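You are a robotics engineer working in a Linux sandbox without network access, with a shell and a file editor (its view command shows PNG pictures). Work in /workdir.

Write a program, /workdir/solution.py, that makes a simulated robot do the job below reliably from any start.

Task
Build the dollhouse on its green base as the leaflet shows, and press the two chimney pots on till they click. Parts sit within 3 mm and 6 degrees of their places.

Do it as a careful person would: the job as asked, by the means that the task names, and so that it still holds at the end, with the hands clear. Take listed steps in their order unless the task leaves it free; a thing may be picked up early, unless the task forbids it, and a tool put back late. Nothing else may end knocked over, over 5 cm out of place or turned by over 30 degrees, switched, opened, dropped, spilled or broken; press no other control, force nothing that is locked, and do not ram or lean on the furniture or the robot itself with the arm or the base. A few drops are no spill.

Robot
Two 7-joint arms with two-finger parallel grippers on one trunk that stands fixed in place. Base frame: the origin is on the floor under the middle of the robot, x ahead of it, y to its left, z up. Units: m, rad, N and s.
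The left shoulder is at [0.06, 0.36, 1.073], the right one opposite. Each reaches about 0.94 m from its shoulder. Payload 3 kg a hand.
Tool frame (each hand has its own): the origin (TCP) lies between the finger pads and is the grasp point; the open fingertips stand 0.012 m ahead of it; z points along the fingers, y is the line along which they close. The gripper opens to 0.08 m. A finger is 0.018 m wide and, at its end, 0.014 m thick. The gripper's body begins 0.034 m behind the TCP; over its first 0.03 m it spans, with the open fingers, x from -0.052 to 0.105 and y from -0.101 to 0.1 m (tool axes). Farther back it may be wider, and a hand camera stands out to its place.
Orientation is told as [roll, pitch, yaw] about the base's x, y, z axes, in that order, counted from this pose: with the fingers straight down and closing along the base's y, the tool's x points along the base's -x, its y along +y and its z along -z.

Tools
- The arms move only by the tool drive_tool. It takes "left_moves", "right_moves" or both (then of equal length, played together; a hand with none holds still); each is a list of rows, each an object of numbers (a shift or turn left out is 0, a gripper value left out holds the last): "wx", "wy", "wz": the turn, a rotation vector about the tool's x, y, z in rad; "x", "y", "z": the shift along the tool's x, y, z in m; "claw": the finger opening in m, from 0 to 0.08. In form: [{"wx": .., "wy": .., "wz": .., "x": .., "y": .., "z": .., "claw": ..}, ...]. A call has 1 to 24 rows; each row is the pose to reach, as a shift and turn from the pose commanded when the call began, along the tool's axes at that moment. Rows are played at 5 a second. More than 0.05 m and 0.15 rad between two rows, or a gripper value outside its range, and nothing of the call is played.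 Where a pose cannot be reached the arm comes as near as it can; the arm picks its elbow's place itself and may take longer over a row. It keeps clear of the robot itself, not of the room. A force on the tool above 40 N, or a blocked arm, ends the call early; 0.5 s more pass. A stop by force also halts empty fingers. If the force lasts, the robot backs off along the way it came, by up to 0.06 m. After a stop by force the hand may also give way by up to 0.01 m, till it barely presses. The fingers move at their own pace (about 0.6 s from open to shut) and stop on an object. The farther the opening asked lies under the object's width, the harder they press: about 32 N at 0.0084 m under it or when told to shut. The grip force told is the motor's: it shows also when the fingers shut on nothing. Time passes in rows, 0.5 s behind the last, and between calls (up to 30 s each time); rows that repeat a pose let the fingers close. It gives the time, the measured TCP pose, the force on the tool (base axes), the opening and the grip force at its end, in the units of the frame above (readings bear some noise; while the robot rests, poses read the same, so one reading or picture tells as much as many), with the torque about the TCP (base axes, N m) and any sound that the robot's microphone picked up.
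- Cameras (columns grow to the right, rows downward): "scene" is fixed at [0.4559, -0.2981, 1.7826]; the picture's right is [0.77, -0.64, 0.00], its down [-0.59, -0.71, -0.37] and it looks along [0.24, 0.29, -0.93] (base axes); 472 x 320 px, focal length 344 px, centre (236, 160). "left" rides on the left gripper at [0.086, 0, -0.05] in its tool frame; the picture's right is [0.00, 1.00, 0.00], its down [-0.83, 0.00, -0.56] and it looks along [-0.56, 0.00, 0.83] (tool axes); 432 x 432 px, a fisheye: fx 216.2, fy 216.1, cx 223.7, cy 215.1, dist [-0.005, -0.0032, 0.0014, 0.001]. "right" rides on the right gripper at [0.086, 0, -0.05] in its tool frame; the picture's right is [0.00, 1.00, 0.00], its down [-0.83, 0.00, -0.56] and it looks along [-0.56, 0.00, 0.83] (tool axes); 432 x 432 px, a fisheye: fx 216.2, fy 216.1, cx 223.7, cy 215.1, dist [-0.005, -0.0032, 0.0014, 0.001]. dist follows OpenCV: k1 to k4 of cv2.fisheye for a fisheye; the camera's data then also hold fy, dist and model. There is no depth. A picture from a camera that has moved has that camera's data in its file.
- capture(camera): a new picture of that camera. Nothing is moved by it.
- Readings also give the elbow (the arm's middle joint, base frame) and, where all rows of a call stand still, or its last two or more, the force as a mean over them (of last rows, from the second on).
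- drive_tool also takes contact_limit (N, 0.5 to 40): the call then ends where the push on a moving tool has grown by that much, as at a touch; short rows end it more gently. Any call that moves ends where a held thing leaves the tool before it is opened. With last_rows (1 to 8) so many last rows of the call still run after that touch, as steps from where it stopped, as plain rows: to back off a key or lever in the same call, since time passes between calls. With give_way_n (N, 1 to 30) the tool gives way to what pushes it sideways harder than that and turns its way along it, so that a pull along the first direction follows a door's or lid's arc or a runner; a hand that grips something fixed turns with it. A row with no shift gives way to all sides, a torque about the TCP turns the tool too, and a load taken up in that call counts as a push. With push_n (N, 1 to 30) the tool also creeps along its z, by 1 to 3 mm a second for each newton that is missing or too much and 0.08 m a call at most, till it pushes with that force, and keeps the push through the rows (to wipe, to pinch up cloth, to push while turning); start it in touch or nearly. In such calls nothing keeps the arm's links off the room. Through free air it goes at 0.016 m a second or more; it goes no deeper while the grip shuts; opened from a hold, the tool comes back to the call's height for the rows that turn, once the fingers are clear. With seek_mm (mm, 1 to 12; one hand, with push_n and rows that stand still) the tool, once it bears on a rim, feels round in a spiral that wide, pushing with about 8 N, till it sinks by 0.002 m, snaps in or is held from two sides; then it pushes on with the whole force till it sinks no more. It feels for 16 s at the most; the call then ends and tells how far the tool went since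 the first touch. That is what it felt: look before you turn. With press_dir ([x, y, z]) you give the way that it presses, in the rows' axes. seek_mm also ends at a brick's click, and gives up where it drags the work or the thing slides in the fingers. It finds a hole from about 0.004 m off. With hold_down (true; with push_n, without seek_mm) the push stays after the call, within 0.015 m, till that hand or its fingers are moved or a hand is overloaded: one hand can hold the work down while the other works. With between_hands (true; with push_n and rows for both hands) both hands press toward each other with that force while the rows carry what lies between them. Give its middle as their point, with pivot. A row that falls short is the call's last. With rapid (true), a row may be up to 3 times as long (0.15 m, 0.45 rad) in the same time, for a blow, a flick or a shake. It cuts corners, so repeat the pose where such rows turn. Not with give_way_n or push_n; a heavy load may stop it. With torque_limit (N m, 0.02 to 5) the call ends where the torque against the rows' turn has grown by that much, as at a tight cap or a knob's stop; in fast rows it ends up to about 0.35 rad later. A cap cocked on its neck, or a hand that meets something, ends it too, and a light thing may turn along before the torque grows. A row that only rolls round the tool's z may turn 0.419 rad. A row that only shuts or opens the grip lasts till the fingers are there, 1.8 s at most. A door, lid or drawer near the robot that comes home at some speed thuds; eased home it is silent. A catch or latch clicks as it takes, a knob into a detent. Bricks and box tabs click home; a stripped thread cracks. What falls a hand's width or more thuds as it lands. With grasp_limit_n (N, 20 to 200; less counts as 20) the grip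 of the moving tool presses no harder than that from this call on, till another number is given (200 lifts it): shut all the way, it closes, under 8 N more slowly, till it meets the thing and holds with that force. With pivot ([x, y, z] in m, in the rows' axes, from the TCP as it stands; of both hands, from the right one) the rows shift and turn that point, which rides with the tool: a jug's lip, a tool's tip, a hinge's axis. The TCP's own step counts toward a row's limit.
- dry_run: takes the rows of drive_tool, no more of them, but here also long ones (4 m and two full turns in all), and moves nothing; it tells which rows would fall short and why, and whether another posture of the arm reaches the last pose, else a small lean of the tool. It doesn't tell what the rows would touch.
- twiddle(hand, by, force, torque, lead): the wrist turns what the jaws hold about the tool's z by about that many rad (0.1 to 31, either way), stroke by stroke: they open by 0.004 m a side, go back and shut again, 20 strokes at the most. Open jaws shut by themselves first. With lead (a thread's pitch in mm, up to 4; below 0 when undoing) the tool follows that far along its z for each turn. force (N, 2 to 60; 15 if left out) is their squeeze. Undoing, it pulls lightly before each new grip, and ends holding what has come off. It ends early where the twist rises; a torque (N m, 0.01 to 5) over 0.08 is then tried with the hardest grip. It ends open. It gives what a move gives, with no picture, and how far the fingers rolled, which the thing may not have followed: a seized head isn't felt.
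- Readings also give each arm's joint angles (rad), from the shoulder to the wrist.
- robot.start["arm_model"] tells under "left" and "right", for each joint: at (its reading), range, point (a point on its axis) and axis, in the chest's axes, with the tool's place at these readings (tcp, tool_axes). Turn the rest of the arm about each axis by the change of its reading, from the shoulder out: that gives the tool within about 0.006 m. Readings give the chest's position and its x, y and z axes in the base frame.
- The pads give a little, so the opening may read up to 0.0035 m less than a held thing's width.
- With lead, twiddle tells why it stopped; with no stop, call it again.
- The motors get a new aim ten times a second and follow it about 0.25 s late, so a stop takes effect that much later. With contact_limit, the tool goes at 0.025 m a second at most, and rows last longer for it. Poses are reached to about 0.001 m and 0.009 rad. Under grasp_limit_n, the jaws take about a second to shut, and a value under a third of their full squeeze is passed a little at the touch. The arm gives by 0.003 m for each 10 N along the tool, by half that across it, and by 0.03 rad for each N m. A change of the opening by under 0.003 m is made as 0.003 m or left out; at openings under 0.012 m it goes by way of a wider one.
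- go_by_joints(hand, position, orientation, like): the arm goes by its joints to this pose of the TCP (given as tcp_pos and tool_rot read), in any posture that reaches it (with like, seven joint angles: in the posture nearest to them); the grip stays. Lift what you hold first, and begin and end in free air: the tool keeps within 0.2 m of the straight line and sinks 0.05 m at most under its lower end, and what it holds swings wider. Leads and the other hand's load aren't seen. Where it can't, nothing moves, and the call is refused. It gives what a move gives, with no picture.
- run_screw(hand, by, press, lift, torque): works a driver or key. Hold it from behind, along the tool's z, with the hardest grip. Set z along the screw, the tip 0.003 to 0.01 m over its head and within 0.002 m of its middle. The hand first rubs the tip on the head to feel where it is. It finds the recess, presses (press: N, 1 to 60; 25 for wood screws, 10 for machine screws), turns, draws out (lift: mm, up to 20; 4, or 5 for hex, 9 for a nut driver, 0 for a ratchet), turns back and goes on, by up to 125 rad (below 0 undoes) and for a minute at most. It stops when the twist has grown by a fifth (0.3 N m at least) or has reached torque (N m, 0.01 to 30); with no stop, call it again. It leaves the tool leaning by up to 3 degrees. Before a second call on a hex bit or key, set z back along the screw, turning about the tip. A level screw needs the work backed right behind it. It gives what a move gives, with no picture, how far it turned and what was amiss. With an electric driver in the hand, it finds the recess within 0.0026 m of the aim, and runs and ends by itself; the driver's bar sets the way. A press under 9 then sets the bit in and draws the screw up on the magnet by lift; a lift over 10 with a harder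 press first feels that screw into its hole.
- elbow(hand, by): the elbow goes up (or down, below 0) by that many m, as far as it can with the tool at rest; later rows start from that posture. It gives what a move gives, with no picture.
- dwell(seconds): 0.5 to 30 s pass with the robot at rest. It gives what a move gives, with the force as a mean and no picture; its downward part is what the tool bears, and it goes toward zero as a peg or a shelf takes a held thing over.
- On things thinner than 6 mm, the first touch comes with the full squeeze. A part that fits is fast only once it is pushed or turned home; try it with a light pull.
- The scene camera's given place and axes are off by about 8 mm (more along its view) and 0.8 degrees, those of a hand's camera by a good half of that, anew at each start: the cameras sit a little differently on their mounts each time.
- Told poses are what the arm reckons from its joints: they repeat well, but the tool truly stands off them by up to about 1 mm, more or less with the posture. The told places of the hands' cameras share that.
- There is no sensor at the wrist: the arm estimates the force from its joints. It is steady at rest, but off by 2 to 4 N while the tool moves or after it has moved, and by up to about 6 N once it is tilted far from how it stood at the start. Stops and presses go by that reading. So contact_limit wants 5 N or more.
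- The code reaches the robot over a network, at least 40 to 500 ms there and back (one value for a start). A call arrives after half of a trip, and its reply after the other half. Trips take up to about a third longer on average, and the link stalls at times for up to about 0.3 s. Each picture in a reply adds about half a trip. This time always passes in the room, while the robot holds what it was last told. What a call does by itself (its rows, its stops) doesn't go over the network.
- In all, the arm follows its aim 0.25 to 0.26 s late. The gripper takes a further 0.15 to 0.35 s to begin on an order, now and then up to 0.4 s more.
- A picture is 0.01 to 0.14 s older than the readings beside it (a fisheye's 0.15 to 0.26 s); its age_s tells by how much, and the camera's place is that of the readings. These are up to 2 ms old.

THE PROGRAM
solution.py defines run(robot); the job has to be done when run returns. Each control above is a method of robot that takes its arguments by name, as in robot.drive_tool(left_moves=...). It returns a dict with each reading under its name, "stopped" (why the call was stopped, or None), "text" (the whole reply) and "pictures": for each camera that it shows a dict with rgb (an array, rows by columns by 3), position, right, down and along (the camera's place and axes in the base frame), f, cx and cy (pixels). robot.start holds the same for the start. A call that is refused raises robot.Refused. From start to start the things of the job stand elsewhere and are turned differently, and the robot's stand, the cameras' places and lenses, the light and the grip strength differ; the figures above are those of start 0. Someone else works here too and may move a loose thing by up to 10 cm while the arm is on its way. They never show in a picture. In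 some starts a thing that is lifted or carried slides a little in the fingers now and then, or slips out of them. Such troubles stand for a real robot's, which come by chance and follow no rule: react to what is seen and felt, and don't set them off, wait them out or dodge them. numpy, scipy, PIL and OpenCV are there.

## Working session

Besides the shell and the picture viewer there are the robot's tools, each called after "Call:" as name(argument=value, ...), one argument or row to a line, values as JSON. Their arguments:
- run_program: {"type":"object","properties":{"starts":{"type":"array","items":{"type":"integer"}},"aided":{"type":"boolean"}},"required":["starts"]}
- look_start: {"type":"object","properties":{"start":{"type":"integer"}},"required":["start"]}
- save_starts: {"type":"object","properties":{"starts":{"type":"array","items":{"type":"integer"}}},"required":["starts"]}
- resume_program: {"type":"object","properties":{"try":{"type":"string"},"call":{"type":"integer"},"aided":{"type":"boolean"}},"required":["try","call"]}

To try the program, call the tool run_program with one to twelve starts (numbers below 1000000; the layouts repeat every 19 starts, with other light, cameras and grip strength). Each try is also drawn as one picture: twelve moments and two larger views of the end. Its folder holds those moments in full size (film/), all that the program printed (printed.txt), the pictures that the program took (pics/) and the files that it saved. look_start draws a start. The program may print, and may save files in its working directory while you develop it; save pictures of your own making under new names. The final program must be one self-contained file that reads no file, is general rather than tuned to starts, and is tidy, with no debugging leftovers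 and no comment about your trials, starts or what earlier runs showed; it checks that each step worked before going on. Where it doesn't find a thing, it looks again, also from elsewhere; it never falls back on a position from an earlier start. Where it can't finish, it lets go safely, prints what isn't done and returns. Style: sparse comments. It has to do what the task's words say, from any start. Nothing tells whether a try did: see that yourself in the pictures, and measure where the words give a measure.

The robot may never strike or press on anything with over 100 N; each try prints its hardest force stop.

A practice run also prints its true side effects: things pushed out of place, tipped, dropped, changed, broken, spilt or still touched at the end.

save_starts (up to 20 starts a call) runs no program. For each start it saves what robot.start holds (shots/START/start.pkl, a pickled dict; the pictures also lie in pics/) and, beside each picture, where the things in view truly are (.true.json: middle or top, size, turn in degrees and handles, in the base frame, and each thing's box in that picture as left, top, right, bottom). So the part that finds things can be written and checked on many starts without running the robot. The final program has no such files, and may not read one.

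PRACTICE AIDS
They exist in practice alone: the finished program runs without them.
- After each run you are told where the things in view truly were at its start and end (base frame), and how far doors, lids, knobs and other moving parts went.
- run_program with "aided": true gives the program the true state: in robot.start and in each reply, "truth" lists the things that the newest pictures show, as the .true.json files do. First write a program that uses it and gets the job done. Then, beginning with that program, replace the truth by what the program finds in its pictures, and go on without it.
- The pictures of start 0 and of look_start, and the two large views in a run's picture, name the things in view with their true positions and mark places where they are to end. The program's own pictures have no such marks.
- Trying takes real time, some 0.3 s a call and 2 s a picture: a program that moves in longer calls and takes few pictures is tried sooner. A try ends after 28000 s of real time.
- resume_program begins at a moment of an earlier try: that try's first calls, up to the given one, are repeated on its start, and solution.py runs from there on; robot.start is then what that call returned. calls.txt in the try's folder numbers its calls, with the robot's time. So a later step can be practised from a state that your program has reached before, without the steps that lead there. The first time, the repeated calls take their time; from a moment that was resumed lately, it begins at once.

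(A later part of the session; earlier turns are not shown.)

```bash
cd /workdir && cat src/g_task.py
```

```text
# ---------------------------------------------------------------- building

SURVEY = [((0.60, 0.41), np.pi, 0), ((0.60, 0.25), np.pi, 0), ((0.58, 0.06), np.pi - 0.3, 0), ((0.70, 0.18), np.pi / 2, 0),
          ((0.74, 0.03), -0.3, 0.36), ((0.79, 0.23), 0, 0.4), ((0.80, 0.41), 0, 0.4)]
AROUND = [((0.05, 0), (0, 0.11), (-0.12, 0), (0, -0.11)), ((0.1, -0.16), (-0.1, -0.16), (-0.1, 0.16), (0.1, 0.16))]
SLIDES = np.array([1, 0, 1, 0, 1, 0])
NEW_HOLD, KNOWN_HOLD = (0.0015, 0.0005, 0.001, 0.004, 0.012, 0.005), (0.0004, 0.0005, 0.0003, 0.004, 0.002, 0.005)
SLID_HOLD = (0.006, 0.0005, 0.006, 0.004, 0.2, 0.005)
PROBES = 1.4 * MM * np.array([(0, 0), (0, 0), (0, 1), (0, -1), (1, 0), (-1, 0), (0, 2), (0, -2),
                              (1, 1), (-1, -1), (1, -1), (-1, 1), (2, 0), (-2, 0)])


def mm(x, y, z):
    return frame(np.array([x, y, z]) * MM)


def misfit(body, T):
    """How far the body's corners are from where pose T would put them."""
    return norm(apply(body.T, body.shape.corners) - apply(T, body.shape.corners), axis=1).max()


def between_pads(T):
    """What is left of a deviation in the tool's frame once the pads have centred the part."""
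    return twisted(np.eye(4), twist_between(np.eye(4), T) * SLIDES)


def backed(T, by):
    return T @ frame((0, 0, -by))


class Step:
    """One of the parts goes to a seat on the base. It slides in by entry and is let go early by so much (mm)."""

    def __init__(self, arm, parts, seat, entry=8, early=0):
        self.arm, self.parts, self.seat = arm, parts, mm(*seat)
        self.entry, self.early = entry * MM, early * MM

    def free_parts(self):
        free = [part for part in self.parts if part.seated is self] or [part for part in self.parts if not part.seated]
        return [part for part in free if part.stray] or free


class Builder:
    def __init__(self, robot):
        self.robot = robot
        self.left, self.right = self.arms = left, right = Arm(robot, 'left'), Arm(robot, 'right')
        self.scene = scene = Scene()
        self.base, self.shaken = scene.base, False
        near, middle, far = ([window] for window in scene.windows)
        ground = [Step(left, [scene.door_wall], (0, 46, 18)), Step(left, [scene.door], (-48, 46, 28), 64, 17),
                  Step(left, near, (48, 46, 48), 44, 17)]
        upper = [Step(left, [scene.window_wall], (0, 46, 97)), Step(left, far, (-48, 46, 127), 44, 17),
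                 Step(left, middle, (48, 46, 127), 44, 17)]
        self.steps = [Step(right, [scene.stairs], (27, -2, 18))]
        for z, back in ((18, ground), (97, upper)):
            self.steps += back + [Step(left, scene.side_walls, (x, -4, z)) for x in (91, -91)]
            self.steps += [Step(left, scene.inner_walls, (0, -4, z)), Step(right, scene.floors, (0, 0, z + 70), 7)]
        self.steps += [Step(right, [scene.roof], (0, -4, 176))] + [Step(right, scene.pots, (x, -4, 233.3), 10) for x in (-68, 68)]

    def other(self, arm):
        return self.left if arm is self.right else self.right

    def build(self):
        if resume(self): self.survey = lambda: None  # DEV
        self.survey()
        while self.steps:
            checkpoint(self)  # DEV
            step = self.steps[0]
            if step.parts[0].shape is DOOR_WALL and self.will_bar(self.scene.windows[0]):
                self.set_aside(self.scene.windows[0], 18)
            if step.early and not step.parts[0].stray and self.choose(step)[2] is NO_PLAN:
                self.set_aside(step.parts[0], 18 if step.seat[2, 3] < 0.097 else 97)
            self.carry_out(step)
            self.steps.pop(0)
            if step.parts[0].shape is FLOOR:
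                self.look_behind(step.seat)
            self.inspect()
        self.mend()
        for arm in self.arms:
            self.park(arm)
        for wall in self.scene.world:
            if wall.lean:
                raise Trouble(f'the {wall.name} leans')

    def carry_out(self, step):
        for _ in range(14):
            if step in self.steps[:1]:
                self.mend()
            try:
                arm = self.fetch(step)
                if arm and self.place(step, arm):
                    return
            except Dropped as drop:
                if self.recover(step, *drop.args):
                    return
            except Unreachable:
                note('  UNREACHABLE')  # DEV
                continue
        raise Trouble(f'the {step.parts[0].name} could not be set')

    def inspect(self):
        """After a mishap, looks the house over for what has been knocked askew."""
        if self.shaken:
            self.shaken, top = False, max(middle_of(b)[2] for b in self.scene.group(self.base))
            spot = np.r_[self.base.T[:2, 3], top]
            review(self.look_around(spot, AROUND[0]), self.scene, [spot])

    def look_behind(self, seat):
        spot = apply(self.base.T @ seat, (0, 0.046, 0))
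        check_back_walls(*self.look_around(spot, [(-0.01, 0)]), self.scene.world)

    def mend(self):
        """Straightens walls that lean, and sets knocked parts of the house again unless others hold them in."""
        for part in self.scene.riders + self.scene.loose:
            if any(arm.load for arm in self.arms):
                return
            if part.lean and part.drags < 4:
                self.straighten(part)
            if part.seated and part.stray:
                if self.choose(part.seated)[2] is NO_PLAN:
                    part.carrier, part.local, part.stray = self.base, part.seated.seat, False
                else:
                    self.carry_out(part.seated)

    def straighten(self, wall):
        """Takes off the floor and roof that lie on a leaning wall, nudges it upright and sets them again."""
        above = [b for b in self.scene.world if b.seated and b.seated.seat[2, 3] > wall.local[2, 3] + 0.06]
        if any(b.shape in WALLS for b in above):
            return
        lids = sorted((b for b in above if b.shape in (FLOOR, ROOF)), key=lambda b: b.shape is FLOOR)
        for lid in lids:
            self.take_off(lid)
        for _ in range(2):
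            if wall.lean:
                self.nudge(wall)
        for lid in lids[::-1]:
            self.carry_out(lid.seated)

    def take_off(self, lid):
        for pot in self.scene.pots:
            if pot.seated and not pot.stray:
                pot.hand_to(self.scene.roof)
        for _ in range(5):
            if lid.carrier is not self.base:
                return
            plan = plan_grasp(self.right, lid, lid.T, self.scene.world)
            try:
                if plan is not NO_PLAN and self.pick(self.right, lid, plan):
                    self.start_over(self.right)
            except Dropped:
                self.recover(lid.seated, self.right)
        raise Trouble(f'the {lid.name} cannot be taken off a leaning wall')

    def nudge(self, wall):
        out = wall.T[:3, :3] @ np.cross(wall.lean * long_axis(wall.shape), UP)
        arm, plan = min(((a, plan_nudge(a, wall, out, self.scene.world)) for a in self.arms), key=lambda o: o[1].cost)
        wall.drags += 1
        note('  NUDGE', wall.name, arm.side, out.round(1), 'cost %.1f' % plan.cost)  # DEV
        if plan is not NO_PLAN:
            start = shifted(plan.hold, 0.02 * out)
            self.park(self.other(arm))
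            self.travel(arm, self.hover(arm, start), 0)
            arm.creep(start, plan.hold)
            arm.move(start, shifted(start, 0.04 * UP), speed=0.05)
            wall.lean, self.shaken = 0, True
            self.inspect()

    def will_bar(self, window):
        """Whether the door wall, once it stands, will keep the hand from a window in the rack."""
        house = [Body('', step.parts[0].shape, self.base.T @ step.seat) for step in self.steps[:2]]
        return min(gap(apply(window.T @ grasp.pose, PALM), house) for grasp in grasps_for(WINDOW)[4:9]) < 6 * MM

    def set_aside(self, part, level):
        """Stands a door or window in the empty room, where the hand can take it at any lean."""
        self.carry_out(Step(self.left, [part], (-48, -20, level + 4), 0))

    def lay_down(self, arm):
        """Lays the load on a clear top, or else where it was taken from."""
        part, goal = arm.load, plan_rest(arm, arm.load, self.scene.world)
        if goal is None:
            goal = frame(apply(part.rest, part.shape.middle) - middle_of(part) + arm.T[:3, 3] - 0.05 * UP, arm.T[:3, :3])
        note('  LAY DOWN', goal[:3, 3].round(3), goal[:3, 2].round(2))  # DEV
        self.park(self.other(arm))
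        self.travel(arm, shifted(goal, (self.clear_height(arm, goal) - goal[2, 3]) * UP))
        arm.creep(shifted(goal, -3 * MM * UP))
        arm.let_go()
        part.set_loose()
        arm.rise(0.05, speed=0.05)

    def start_over(self, arm):
        part = arm.load
        self.lay_down(arm)
        self.search(part, middle_of(part))

    def give_up(self):
        for arm in self.arms:
            with contextlib.suppress(Trouble, Dropped, self.robot.Refused):
                if arm.load:
                    self.lay_down(arm)
            arm.load = None
        for arm in self.arms:
            with contextlib.suppress(Trouble, self.robot.Refused):
                arm.rise(0.03, speed=0.05)
                self.park(arm)

    # ---- getting about

    def clear_height(self, arm, T):
        """The TCP's height at which hand and load, turned as in pose T, pass over all that is near."""
        points, margin = apply(T, HULL), 0.032 if arm.load else 0.022
        if arm.load:
            points = np.vstack([points, apply(T @ inv(arm.T) @ arm.load.T, arm.load.shape.points)])
        lift = TABLE + 0.105 - points[:, 2].min()
        for body in self.scene.world:
            corners = apply(body.T, body.shape.corners)
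            near = ((points > corners.min(0) - 0.035) & (points < corners.max(0) + 0.035))[:, :2].all(1)
            if body is not arm.load and near.any():
                lift = max(lift, corners[:, 2].max() + margin - points[near, 2].min())
        return T[2, 3] + lift

    def hover(self, arm, pose):
        return shifted(approach(pose), np.clip(self.clear_height(arm, pose) - pose[2, 3] - 0.03, 0.02, 0.08) * UP)

    def route(self, arm, goal):
        """Straight up, across no higher than need be, and straight down."""
        way = [arm.T] + arm.path([frame((*goal[:2, 3], arm.T[2, 3]), goal[:3, :3])], 0.17)
        need = np.pad([self.clear_height(arm, T) for T in way], 1, 'edge')
        need = np.maximum.reduce([need[:-2], need[1:-1], need[2:], np.linspace(arm.T[2, 3], goal[2, 3], len(way))])
        way = [shifted(T, (z - T[2, 3]) * UP) for T, z in zip(way, filled(need))]
        return way[:1] + way + way[-1:] + [goal]

    def travel(self, arm, goal, claw=None):
        for k in range(3):
            arrived = arm.move(*self.route(arm, goal), claw=claw, rest=2)
            if not arrived and not arm.short:
                raise Trouble(f'the {arm.side} hand met something on its way')
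            if arrived and (k or not arm.is_wound()):
                return
            arm.unwind()
        raise Unreachable(f'the {arm.side} hand cannot reach its place')

    def park(self, arm):
        goal = frame((0.62 if arm.load else 0.48, 0.40 * arm.sign, 1.0), hand_axes(0.6 * arm.sign))
        if norm(arm.T[:3, 3] - goal[:3, 3]) > 0.02:
            self.travel(arm, goal)

    # ---- looking

    def survey(self):
        views = []
        for aside in ((0, 0, 0), (0.02, 0.07, -0.04)):
            for arm in self.arms:
                self.park(self.other(arm))
                for (x, y), heading, lean in SURVEY:
                    heading, eye = heading * arm.sign, np.add((x, y, 1.03), aside) * [1, arm.sign, 1]
                    self.travel(arm, arm.viewpoint(eye, heading, lean * np.array([np.cos(heading), np.sin(heading)])), 0.08)
                    views.append(arm.look())
                    record('survey', views[-1], self)  # DEV
                balance(arm, [view for view in views if view.arm is arm])
            missing = self.scene.read_survey(views)
            if not missing:
                return
        raise Trouble('not found: ' + ', '.join(missing))

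    def observe(self, arm, body, hold=KNOWN_HOLD, least=0.42):
        """Fits a thing, and the hand's load, to a new picture; gives the view if the thing is still there."""
        view, world = arm.look(), self.scene.world + [self.other(arm).body()]
        record('pre ' + body.name, view, self)  # DEV
        DEV['txt'] = []  # DEV
        for holder in self.arms:
            if holder.load and (holder is arm or holder.load is body):
                self.fit_load(holder, view, hold)
        before, free = body.T, Free(body, body.spread) if body.stray else Free(body, SETTLED, levelled(body))
        share, _ = support(fit([view], [free], world, (5, 2.5, 1.3), self.scene.marks(body)))
        there = share > least and misfit(body, before) < 6 * MM
        DEV['txt'] = ['see', body.name, '%.2f/%d' % (share, _), fmt(twist_between(before, body.T))] + DEV['txt']  # DEV
        if not there:
            body.T = before
        elif body.stray and body.shape is WINDOW:
            find_top(view, body, world)
        record('post', view, self)  # DEV
        note(*DEV['txt'])  # DEV
        return view if there else None

    def fit_load(self, arm, view, spread):
        """Follows the load in the fingers, also where it has slid down or swung."""
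        hold, world = arm.hold, self.scene.world + [self.other(view.arm).body()]
        known = arm.T @ between_pads(hold.local)
        share, _ = support(fit([view], [Free(hold, spread, known)], world, (5, 2.5, 1.3), [arm.load]))
        DEV['txt'] += ['held %.2f/%d' % (share, _), fmt(twist_between(np.eye(4), arm.hold.local))]  # DEV
        if share < (0.5 if spread is KNOWN_HOLD else 1 if arm.load.stray else 0.66):
            steady, sure = hold.T, arm.load.stray and spread is NEW_HOLD
            seeds = slid_poses(view, arm.load, arm.T)
            seeds += [shifted(known, -down * UP) @ frame(R=rot((0, swing, 0)))
                      for down in (0, 0.006, 0.012, 0.02) for swing in (0, -0.3, 0.3)]
            seeds += [known @ frame((x, 0, 0), rot((0, swing, 0))) for x in (-0.007, 0, 0.007) for swing in (-0.13, 0.13)] * sure
            if best_fit([view], Free(hold, SLID_HOLD), seeds, world, (8, 4, 2, 1.3), [arm.load]) < share + (0.05 if sure else 0.11):
                hold.T = steady
            else: DEV['txt'] += ['SLID %.2f/%d' % support(fit([view], [Free(hold, SLID_HOLD)], world, (1.3,), [arm.load])), fmt(twist_between(np.eye(4), arm.hold.local))]  # DEV

    def look_around(self, spot, offsets):
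        """Pictures of a spot from above, set off along and across the nearer free arm."""
        arm = min(self.arms, key=lambda a: norm(spot - a.shoulder) + bool(a.load))
        self.park(self.other(arm))
        out, views = unit((spot - arm.shoulder) * [1, 1, 0]), []
        for along, across in offsets:
< truncated lines 307-401 >
...her(giver)]).cost

        return ends, onward

    def drag(self, part):
        """Draws a part clear with the fingertips on top of it; False if there is no way to."""
        world = self.scene.world
        for way, arm in itertools.product(free_ways(self.arms, part, world)[:6], self.arms):
            cost, _, pose = plan_drag(arm, part, way, world)
            if cost < 30:
                break
        else:
            return False
        note('  DRAG', arm.side, (way / MM).round(), 'cost %.1f lean %.0f' % (cost, np.degrees(np.arccos(-pose[2, 2]))), pose[:3, 3].round(3))  # DEV
        self.park(self.other(arm))
        self.travel(arm, self.hover(arm, pose), 0)
        if arm.creep(shifted(pose, 3 * MM * UP)):
            arm.move(pose, shifted(pose, way), speed=0.015, push_n=6, press_dir=(-pose[2, :3]).tolist())
            note('  dragged', ((arm.T - pose)[:3, 3] / MM).round(), arm.force)  # DEV
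        arm.rise(0.05, speed=0.05)
        part.failed_holds, part.drags = [], part.drags + 1
        self.search(part, middle_of(part))
        return True

    def turn_upright(self, arm, ends, onward):
        """Passes the load from hand to hand till one has it as it is to be set; gives that arm."""
        part = arm.load
        for _ in range(10):
            taker = self.other(arm)
            hands = part, arm, inv(part.T) @ arm.T, arm.grasp.opening, taker
            plan = last = plan_handover(*hands, ends[taker])
            if last.cost > 40:
                plan = min(last, plan_handover(*hands, pinches(part.shape, 30, (0, 7)), lambda grasp: onward(taker, grasp)),
                           key=lambda p: p.cost)
            if plan is NO_PLAN:
                break
            if self.hand_over(arm, taker, plan):
                if plan is last:
                    return taker
                arm = taker
        self.start_over(arm)
        return None

    def pick(self, arm, part, plan):
        self.park(self.other(arm))
        root, pose = root_of(part), part.T @ plan.hold
        note('==', part.name, arm.side, 'lean %.0f cost %.1f' % (np.degrees(np.arccos(-pose[2, 2])), plan.cost), *(['w%.0f' % (plan.grasp.width / MM), 'skew', twist_between(plan.grasp.pose, plan.hold)[3:].round(1)] * part.stray))  # DEV
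        part.failed_holds += [plan.hold] * part.stray
        self.travel(arm, self.hover(arm, pose), plan.grasp.opening)
        if not self.observe(arm, root, least=0.3 if part.stray else 0.42):
            self.search(root, middle_of(root))
            return False
        if not near_pose(pose, part.T @ plan.hold, 0.02, 0.5):
            return False
        pose = part.T @ plan.hold
        arm.move(frame((*approach(pose)[:2, 3], arm.T[2, 3] - 0.01), pose[:3, :3]), rest=0)
        arm.creep(approach(pose), pose)
        there = self.observe(arm, root, least=0.25) or part.stray
        if not near_pose(pose, part.T @ plan.hold, 0.02, 0.5):
            arm.withdraw()
            return False
        if there and near_pose(arm.T, pose, 4 * MM, 0.05) and self.grip(arm, part, plan):
            if part.shape in (FLOOR, ROOF) and root is part and not part.stray:
                self.scene.world.append(Body('rest', BOARD_REST, part.T))
            part.rest = part.T
            way = way_out(arm, self.scene.world) if part.stray else [arm.T]
            if not near_pose(way[-1], arm.T, 4 * MM, 0.03): note('  WAY OUT', fmt(twist_between(arm.T, way[-1])))  # DEV
            if arm.move(*way * part.stray, shifted(way[-1], 0.025 * UP), speed=0.03, rest=0):
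                return True
            arm.creep(pose)
            arm.let_go()
            part.set_loose()
        note('  MISS', bool(there), fmt(twist_between(pose, arm.T)))  # DEV
        arm.set_fingers(plan.grasp.opening)
        arm.withdraw()
        lost = part if there or part.stray else root
        self.search(lost, middle_of(lost))
        return False

    def grip(self, arm, part, plan):
        """Shuts the fingers; if they feel the part's width, the part rides with the hand from then on."""
        arm.set_fingers(0)
        note('  grip %.1f' % (arm.width / MM), fmt(twist_between(arm.T, part.T @ plan.hold)))  # DEV
        if not -3.5 * MM < arm.width - plan.grasp.width < 2 * MM:
            return False
        arm.hold.local = between_pads(inv(arm.T) @ part.T @ plan.hold)
        part.carrier, part.local, part.failed_holds, part.spread = arm.hold, inv(plan.grasp.pose), [], SEATED
        arm.load, arm.grasp, arm.grip_width, arm.clicked = part, plan.grasp, arm.width, False
        return True

    def hand_over(self, giver, taker, plan):
        """The taker gets the giver's load; False if the giver still has it."""
        part, held = giver.load, inv(giver.load.T) @ giver.T
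        note('  HANDOVER to', taker.side, 'cost %.1f' % plan.cost, plan.hold[:3, 3].round(3), plan.hold[:3, 2].round(2))  # DEV

        def way_in(arm, pose):
            return shifted(pose, (0, 0.25 * arm.sign, 0.04)), backed(pose, 0.11), backed(pose, 0.06)

        def seen_as_planned(arm):
            before = part.T
            self.observe(arm, part, NEW_HOLD, 0.3)
            return near_pose(before, part.T, 0.04, 0.8)

        self.travel(giver, frame(MEETING, hand_axes(giver.split(giver.T)[3])))
        for cost, T in meetings(giver, held, taker, plan.hold)[:10]:
            if cost < np.inf and giver.can_follow(T @ held) and giver.move(T @ held, rest=2):
                if not seen_as_planned(giver):
                    return False
                if taker.can_follow(*way_in(taker, part.T @ plan.hold), part.T @ plan.hold):
                    break
        else:
            part.failed_holds.append(plan.hold)
            return False
        near = taker.move(*way_in(taker, part.T @ plan.hold), claw=plan.grasp.opening, speed=0.15, rest=2)
        taken = False
        if near and seen_as_planned(taker):
            taker.creep(backed(part.T @ plan.hold, 0.04), part.T @ plan.hold)
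            if seen_as_planned(taker):
                taken = near_pose(taker.T, part.T @ plan.hold, 5 * MM, 0.12) and self.grip(taker, part, plan)
                part.failed_holds += [plan.hold] * (not taken)
        if taken:
            giver.let_go()
        else:
            taker.set_fingers(plan.grasp.opening)
        leaver = giver if taken else taker
        out, back, close = way_in(leaver, leaver.T)
        leaver.move(close, speed=0.05)
        if taken:
            DEV['txt'] = []  # DEV
            view = giver.look()
            record('given', view, self)  # DEV
            self.fit_load(taker, view, NEW_HOLD)
            note('  given', *DEV['txt'])  # DEV
        leaver.move(back, out, speed=0.1)
        self.park(leaver)
        return taken

    # ---- placing

    def hand_pose(self, arm, seat, offset=(0, 0, 0)):
        """The hand's pose that puts its load at the seat, with an offset in the house's axes."""
        return self.base.T @ frame(offset) @ seat @ inv(arm.hold.local @ arm.load.local)

    def offsets(self, part, seat):
        """Where the part's lower corners are, counted from their seated places in the house's axes."""
        low, high = part.shape.low, part.shape.high
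        corners = [(x, y, low[2]) for x in (low[0], high[0]) for y in (low[1], high[1])]
        return apply(inv(self.base.T) @ part.T, corners) - apply(seat, corners)

    @staticmethod
    def has_slid(arm):
        return not near_pose(arm.hold.local, np.eye(4), 5 * MM, 0.07)

    def can_set(self, arm, seat):
        """Whether a load that may have slid in the fingers can still be set as it is held."""
        goal = self.hand_pose(arm, seat)
        return not self.has_slid(arm) or (stretch(arm, goal) < WRIST_REACH
                                          and hand_gap(arm, goal, arm.grasp.opening, arm.load, self.scene.world) > -MM)

    def place(self, step, arm):
        """Sets the load in its seat and lets go; False if it has not stayed there."""
        part = arm.load
        seat = inv(self.base.T) @ facing(arm, part.shape, self.base.T @ step.seat)
        if not (self.bring(step, arm, seat) and self.insert(step, arm, seat)):
            if self.has_slid(arm):
                part.stray = True
            else:
                self.start_over(arm)
                self.shaken = True
                self.inspect()
            return False
        if part.shape is STAIRS:
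            self.slide_base(arm)
        arm.let_go()
        arm.rise(0.05, speed=0.05, rest=2)
        return self.settle(step, arm, part, seat)

    def settle(self, step, arm, part, seat):
        """Counts a part to the house once it is seen in its seat."""
        part.carrier, part.local, part.stray, part.lean = self.base, seat, False, 0
        if not self.sits(step, arm, part, seat):
            part.set_loose()
            return not step.entry
        part.seated = step if step.entry else None
        part.local = seat if part.seated else flat(*part.local[:2, 3], seat[2, 3], yaw_of(part.local))
        return True

    def bring(self, step, arm, seat):
        """Brings the load to just above its seat, after a look at both from higher up."""
        shape = arm.load.shape
        aside = np.array([0, -3 * MM * (shape in (SIDE_WALL, INNER_WALL)), 0])
        for _ in range(4):
            goal = self.hand_pose(arm, seat)
            above = max(self.clear_height(arm, goal) - goal[2, 3], step.entry + 0.025)
            vantage = 0.07 * (UP - np.r_[unit(arm.grasp.pose[:2, 0]), 0]) if shape in (FLOOR, ROOF) else above * UP
            self.travel(arm, self.hand_pose(arm, seat, vantage))
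            if not self.observe(arm, self.base, NEW_HOLD):
                self.search(self.base, middle_of(self.base))
                self.park(self.other(arm))
                continue
            if not self.can_set(arm, seat):
                note('  CANNOT SET')  # DEV
                break
            arm.move(self.hand_pose(arm, seat, aside + (above - 0.008) * UP), speed=0.1)
            if arm.creep(self.hand_pose(arm, seat, aside + (step.entry + 9 * MM) * UP)):
                return True
            note('  TOUCH on the way down')  # DEV
        return False

    def insert(self, step, arm, seat):
        part = arm.load
        for k, probe in enumerate(PROBES):
            probe = np.r_[probe, 0]
            if self.align(arm, seat, probe + (step.entry + 3 * MM) * UP, NEW_HOLD if k else KNOWN_HOLD) > 4 * MM:
                note('  NOT ALIGNED')  # DEV
                break
            arm.clicked = False
            arm.move(self.hand_pose(arm, seat, probe + (step.early - 1 * MM) * UP), speed=0.01, contact_limit=8)
            height = self.offsets(part, seat)[:, 2].mean() - step.early
            note('  height %.1f' % (height / MM), arm.force)  # DEV
            if part.shape is POT:
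                if height < 7 * MM and self.press(arm, 32):
                    return True
            elif height < 5 * MM:
                if height > 2.2 * MM:
                    self.press(arm, 14)
                return True
            arm.move(self.hand_pose(arm, seat, probe + (step.entry + 6 * MM) * UP), speed=0.03)
        return False

    def align(self, arm, seat, offset, hold):
        """Steers the load to an offset from its seat by sight; gives how far it is still off."""
        for _ in range(4):
            goal = self.hand_pose(arm, seat, offset)
            arm.move(shifted(goal, 6 * MM * UP), goal, speed=0.03, rest=2)
            self.observe(arm, self.base, hold)
            note('  off', fmt(twist_between(self.base.T @ seat, arm.load.T)))  # DEV
            error, hold = norm((self.offsets(arm.load, seat) - offset)[:, :2], axis=1).max(), KNOWN_HOLD
            if error < 0.7 * MM:
                break
        return error

    def press(self, arm, force):
        """Pushes straight down, harder step by step, and eases off again; True at a click."""
        depth = 0
        while not arm.clicked and arm.force[2] < force and depth < 0.03:
            arm.rise(-3 * MM, speed=0.01)
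            depth += 3 * MM
            note('  press', arm.clicked, arm.force)  # DEV
        if depth > 3 * MM:
            arm.rise(depth - 3 * MM, speed=0.03)
        return arm.clicked

    def slide_base(self, arm):
        """Draws the base by the staircase to where both arms can work on all of the house."""
        hold = inv(self.base.T) @ arm.T
        path = plan_site(self.left, self.right, self.base, [b for b in self.scene.world if b is not arm.load])
        arm.move(*[T @ hold for T in path[2:-1:2] + path[-2:]], speed=0.03)
        note('  slide', len(path), fmt(twist_between(self.base.T, path[-1])), arm.force)  # DEV
        self.base.T = arm.T @ inv(hold)

    def sits(self, step, arm, part, seat):
        """Looks whether a part that was let go is in its seat, and taps it home if it stands proud."""
        world, middle = self.scene.world, frame(part.shape.middle)

        def is_home():
            return near_pose(part.local @ middle, seat @ middle, 2.7 * MM, 0.08)

        view = self.observe(arm, self.base)
        if view:
            check_back_walls(view, world)
        else:
            self.search(self.base, middle_of(self.base))
        seeds = [self.base.T @ frame(up * UP) @ seat for up in (0, 4 * MM)]
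        share = best_fit([view], Free(part, SEATED), seeds, world, (4, 2, 1)) if view else 0
        note('  check %.2f' % share, fmt(twist_between(seat, part.local)))  # DEV
        if share > 0.5 and is_home():
            return True
        for _ in range(3):
            part.local = seat
            views = self.look_around(middle_of(part), AROUND[0])
            fit(views, [Free(self.base, SETTLED, levelled(self.base))], world, seen=self.scene.marks(self.base))
            share, _ = support(fit(views, [Free(part, SEATED)], world))
            if not (share > 0.6 and is_home() or track_down(part, views, self.scene, middle_of(part)[:2])):
                raise Trouble(f'the {part.name} is not to be seen in its place')
            off = twist_between(seat @ middle, part.local @ middle)
            note('  RECHECK %.2f' % share, fmt(off))  # DEV
            if is_home() or norm(off[:2]) > 4 * MM or norm(off[3:]) > 0.2 or not step.entry:
                return is_home()
            pose = part.T @ arm.grasp.pose
            self.park(self.other(arm))
            self.travel(arm, shifted(pose, 0.05 * UP), 0)
            arm.move(shifted(pose, -off[2] * UP), speed=0.02, contact_limit=15)
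            arm.rise(0.04, speed=0.05)
        return False


def run(robot):
    builder = Builder(robot)
    if TEST: return TEST(builder)  # DEV
    try:
        builder.build()
        print('The dollhouse is built and both pots have clicked.')
    except (Trouble, Dropped, robot.Refused) as trouble:
        note('END', repr(trouble))  # DEV
        builder.give_up()
        print(f'Stopped: {trouble}. Not done:', ', '.join(step.parts[0].name for step in builder.steps))
```

```bash
cd /workdir && sed -n 300,405p src/g_task.py
```

```text
    def look_around(self, spot, offsets):
        """Pictures of a spot from above, set off along and across the nearer free arm."""
        arm = min(self.arms, key=lambda a: norm(spot - a.shoulder) + bool(a.load))
        self.park(self.other(arm))
        out, views = unit((spot - arm.shoulder) * [1, 1, 0]), []
        for along, across in offsets:
            goal = outlook(arm, spot, spot + along * out + across * np.cross(UP, out) + 0.22 * UP)
            with contextlib.suppress(Unreachable):
                self.travel(arm, shifted(goal, max(self.clear_height(arm, goal) - goal[2, 3], 0) * UP), 0.08)
            views.append(arm.look())
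            record('around', views[-1], self)  # DEV
        return views

    def search(self, body, spot):
        """Looks for a thing that has been moved or has fallen: about the spot, to its sides and about the spot again."""
        views = []
        sides = [np.array([np.mean(WORK_AREA[0]), np.clip(spot[1] + s * 0.24, -0.5, 0.4), TABLE + 0.05]) for s in SIDES]
        for k, centre in enumerate([spot, spot, *sides, spot]):
            views = views * (k == 1) + self.look_around(centre, AROUND[k == 1])
            area = [(v - 0.22, v + 0.22) for v in centre[:2]]
            if not (body.stray or body.carrier) and self.scene.find(body, views, area, least=0.55):
                note('  found', body.name, 'moved by', np.round((body.T[:2, 3] - spot[:2]) / MM))  # DEV
                return
            if body.shape in PINCHES and self.locate(body, views, centre, 0.58 if k < 4 else 0.48):
                return
        raise Trouble(f'the {body.name} is not to be found')

    def locate(self, part, views, spot, least=0.58):
        review(views, self.scene, [spot, middle_of(part)], unknown=part)
        found = track_down(part, views, self.scene, spot[:2], least)
        if found:
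            part.set_loose()
            review(views, self.scene, [middle_of(part)])
            self.shaken |= norm(middle_of(part) - middle_of(self.base)) < 0.25 or norm(spot - middle_of(self.base)) < 0.25
        return found

    def recover(self, step, arm):
        """Finds a load that has slipped out; True if it has fallen into its seat and sits there."""
        part, arm.load = arm.load, None
        note('DROP', (self.scene.loose + self.scene.riders).index(part), part.name, 'hand', arm.T[:3, 3].round(3), 'rest', apply(part.rest, part.shape.middle).round(3))  # DEV
        fall, seat = middle_of(part), self.base.T @ step.seat
        below = [apply(b.T, b.shape.corners)[:, 2].max() for b in self.scene.world
                 if b is not part and norm(middle_of(b)[:2] - fall[:2]) < b.shape.radius]
        likely = min(part.rest, seat, key=lambda T: norm(T[:2, 3] - fall[:2]))
        part.carrier, part.local, part.stray, part.grooves[:] = None, likely, True, FAINT_GROOVE
        arm.rise(0.04, speed=0.05)
        checkpoint(self, part, np.r_[fall[:2], max([TABLE + 0.03] + below)])  # DEV
        self.search(part, np.r_[fall[:2], max([TABLE + 0.03] + below)])
        return self.fell_home(step, arm, part)

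    def fell_home(self, step, arm, part):
        offs = [twist_between(self.base.T @ step.seat, part.T @ spin) for spin in symmetries(part.shape)]
        in_line = any(norm(off[:2]) < 3 * MM and off[2] < step.entry - 3 * MM and norm(off[3:]) < 0.15 for off in offs)
        note('  IN LINE' * in_line)  # DEV
        return in_line and (part.shape is not POT or arm.clicked) and self.settle(step, arm, part, step.seat)

    # ---- picking

    def goal_of(self, step):
        return shifted(self.base.T @ step.seat, step.early * UP)

    def choose(self, step):
        """The arm and the part to go on with, and a grasp that serves from there to the seat."""
        options = []
        for k, part in enumerate(step.free_parts()):
            for arm in self.arms if part.stray else [step.arm]:
                plan = plan_grasp(arm, part, self.goal_of(step), self.scene.world)
                order = 100 * part.T[0, 3] if part.shape is FLOOR else 3 * k
                options.append((plan.cost + order + 5 * (arm is not step.arm), arm, part, plan))
        return min(options, key=lambda o: o[0])[1:]

    def fetch(self, step):
        """Gets a part into a hand that can set it; gives that arm, or None after a miss."""
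        for arm in self.arms:
            if arm.load:
                return self.turn_upright(arm, *self.relay(step, arm.load))
        arm, part, plan = self.choose(step)
        if plan.cost < 40 or (plan is not NO_PLAN and not part.stray):
            return arm if self.pick(arm, part, plan) else None
        ends, onward = self.relay(step, part)
        best = (plan.cost - 20, arm, plan)
        for slack in (0, 0.3, 0.55):
            for a in self.arms if best[0] > 35 + 30 * slack else ():
                pinch = plan_pinch(a, part, self.scene.world, slack, lambda grasp: min(onward(a, grasp), 25))
                best = min(best, (pinch.cost, a, pinch), key=lambda option: option[0])
        cost, arm, pinch = best
        if cost > 50 + 25 * part.drags and self.drag(part):
            return None
        if pinch is NO_PLAN:
            raise Trouble(f'no grasp on the {part.name} is in reach')
        if not self.pick(arm, part, pinch):
            return None
        return arm if pinch is plan else self.turn_upright(arm, ends, onward)

    def relay(self, step, part):
        """Each arm's holds for setting a part, and the cost of passing it on into one of them from a grasp."""
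        ends = {arm: endings(arm, part, self.goal_of(step), self.scene.world) for arm in self.arms}

        @functools.lru_cache(None)
        def onward(giver, grasp):
            return plan_handover(part, giver, grasp.pose, grasp.opening, self.other(giver), ends[self.other(giver)]).cost

        return ends, onward

    def drag(self, part):
```

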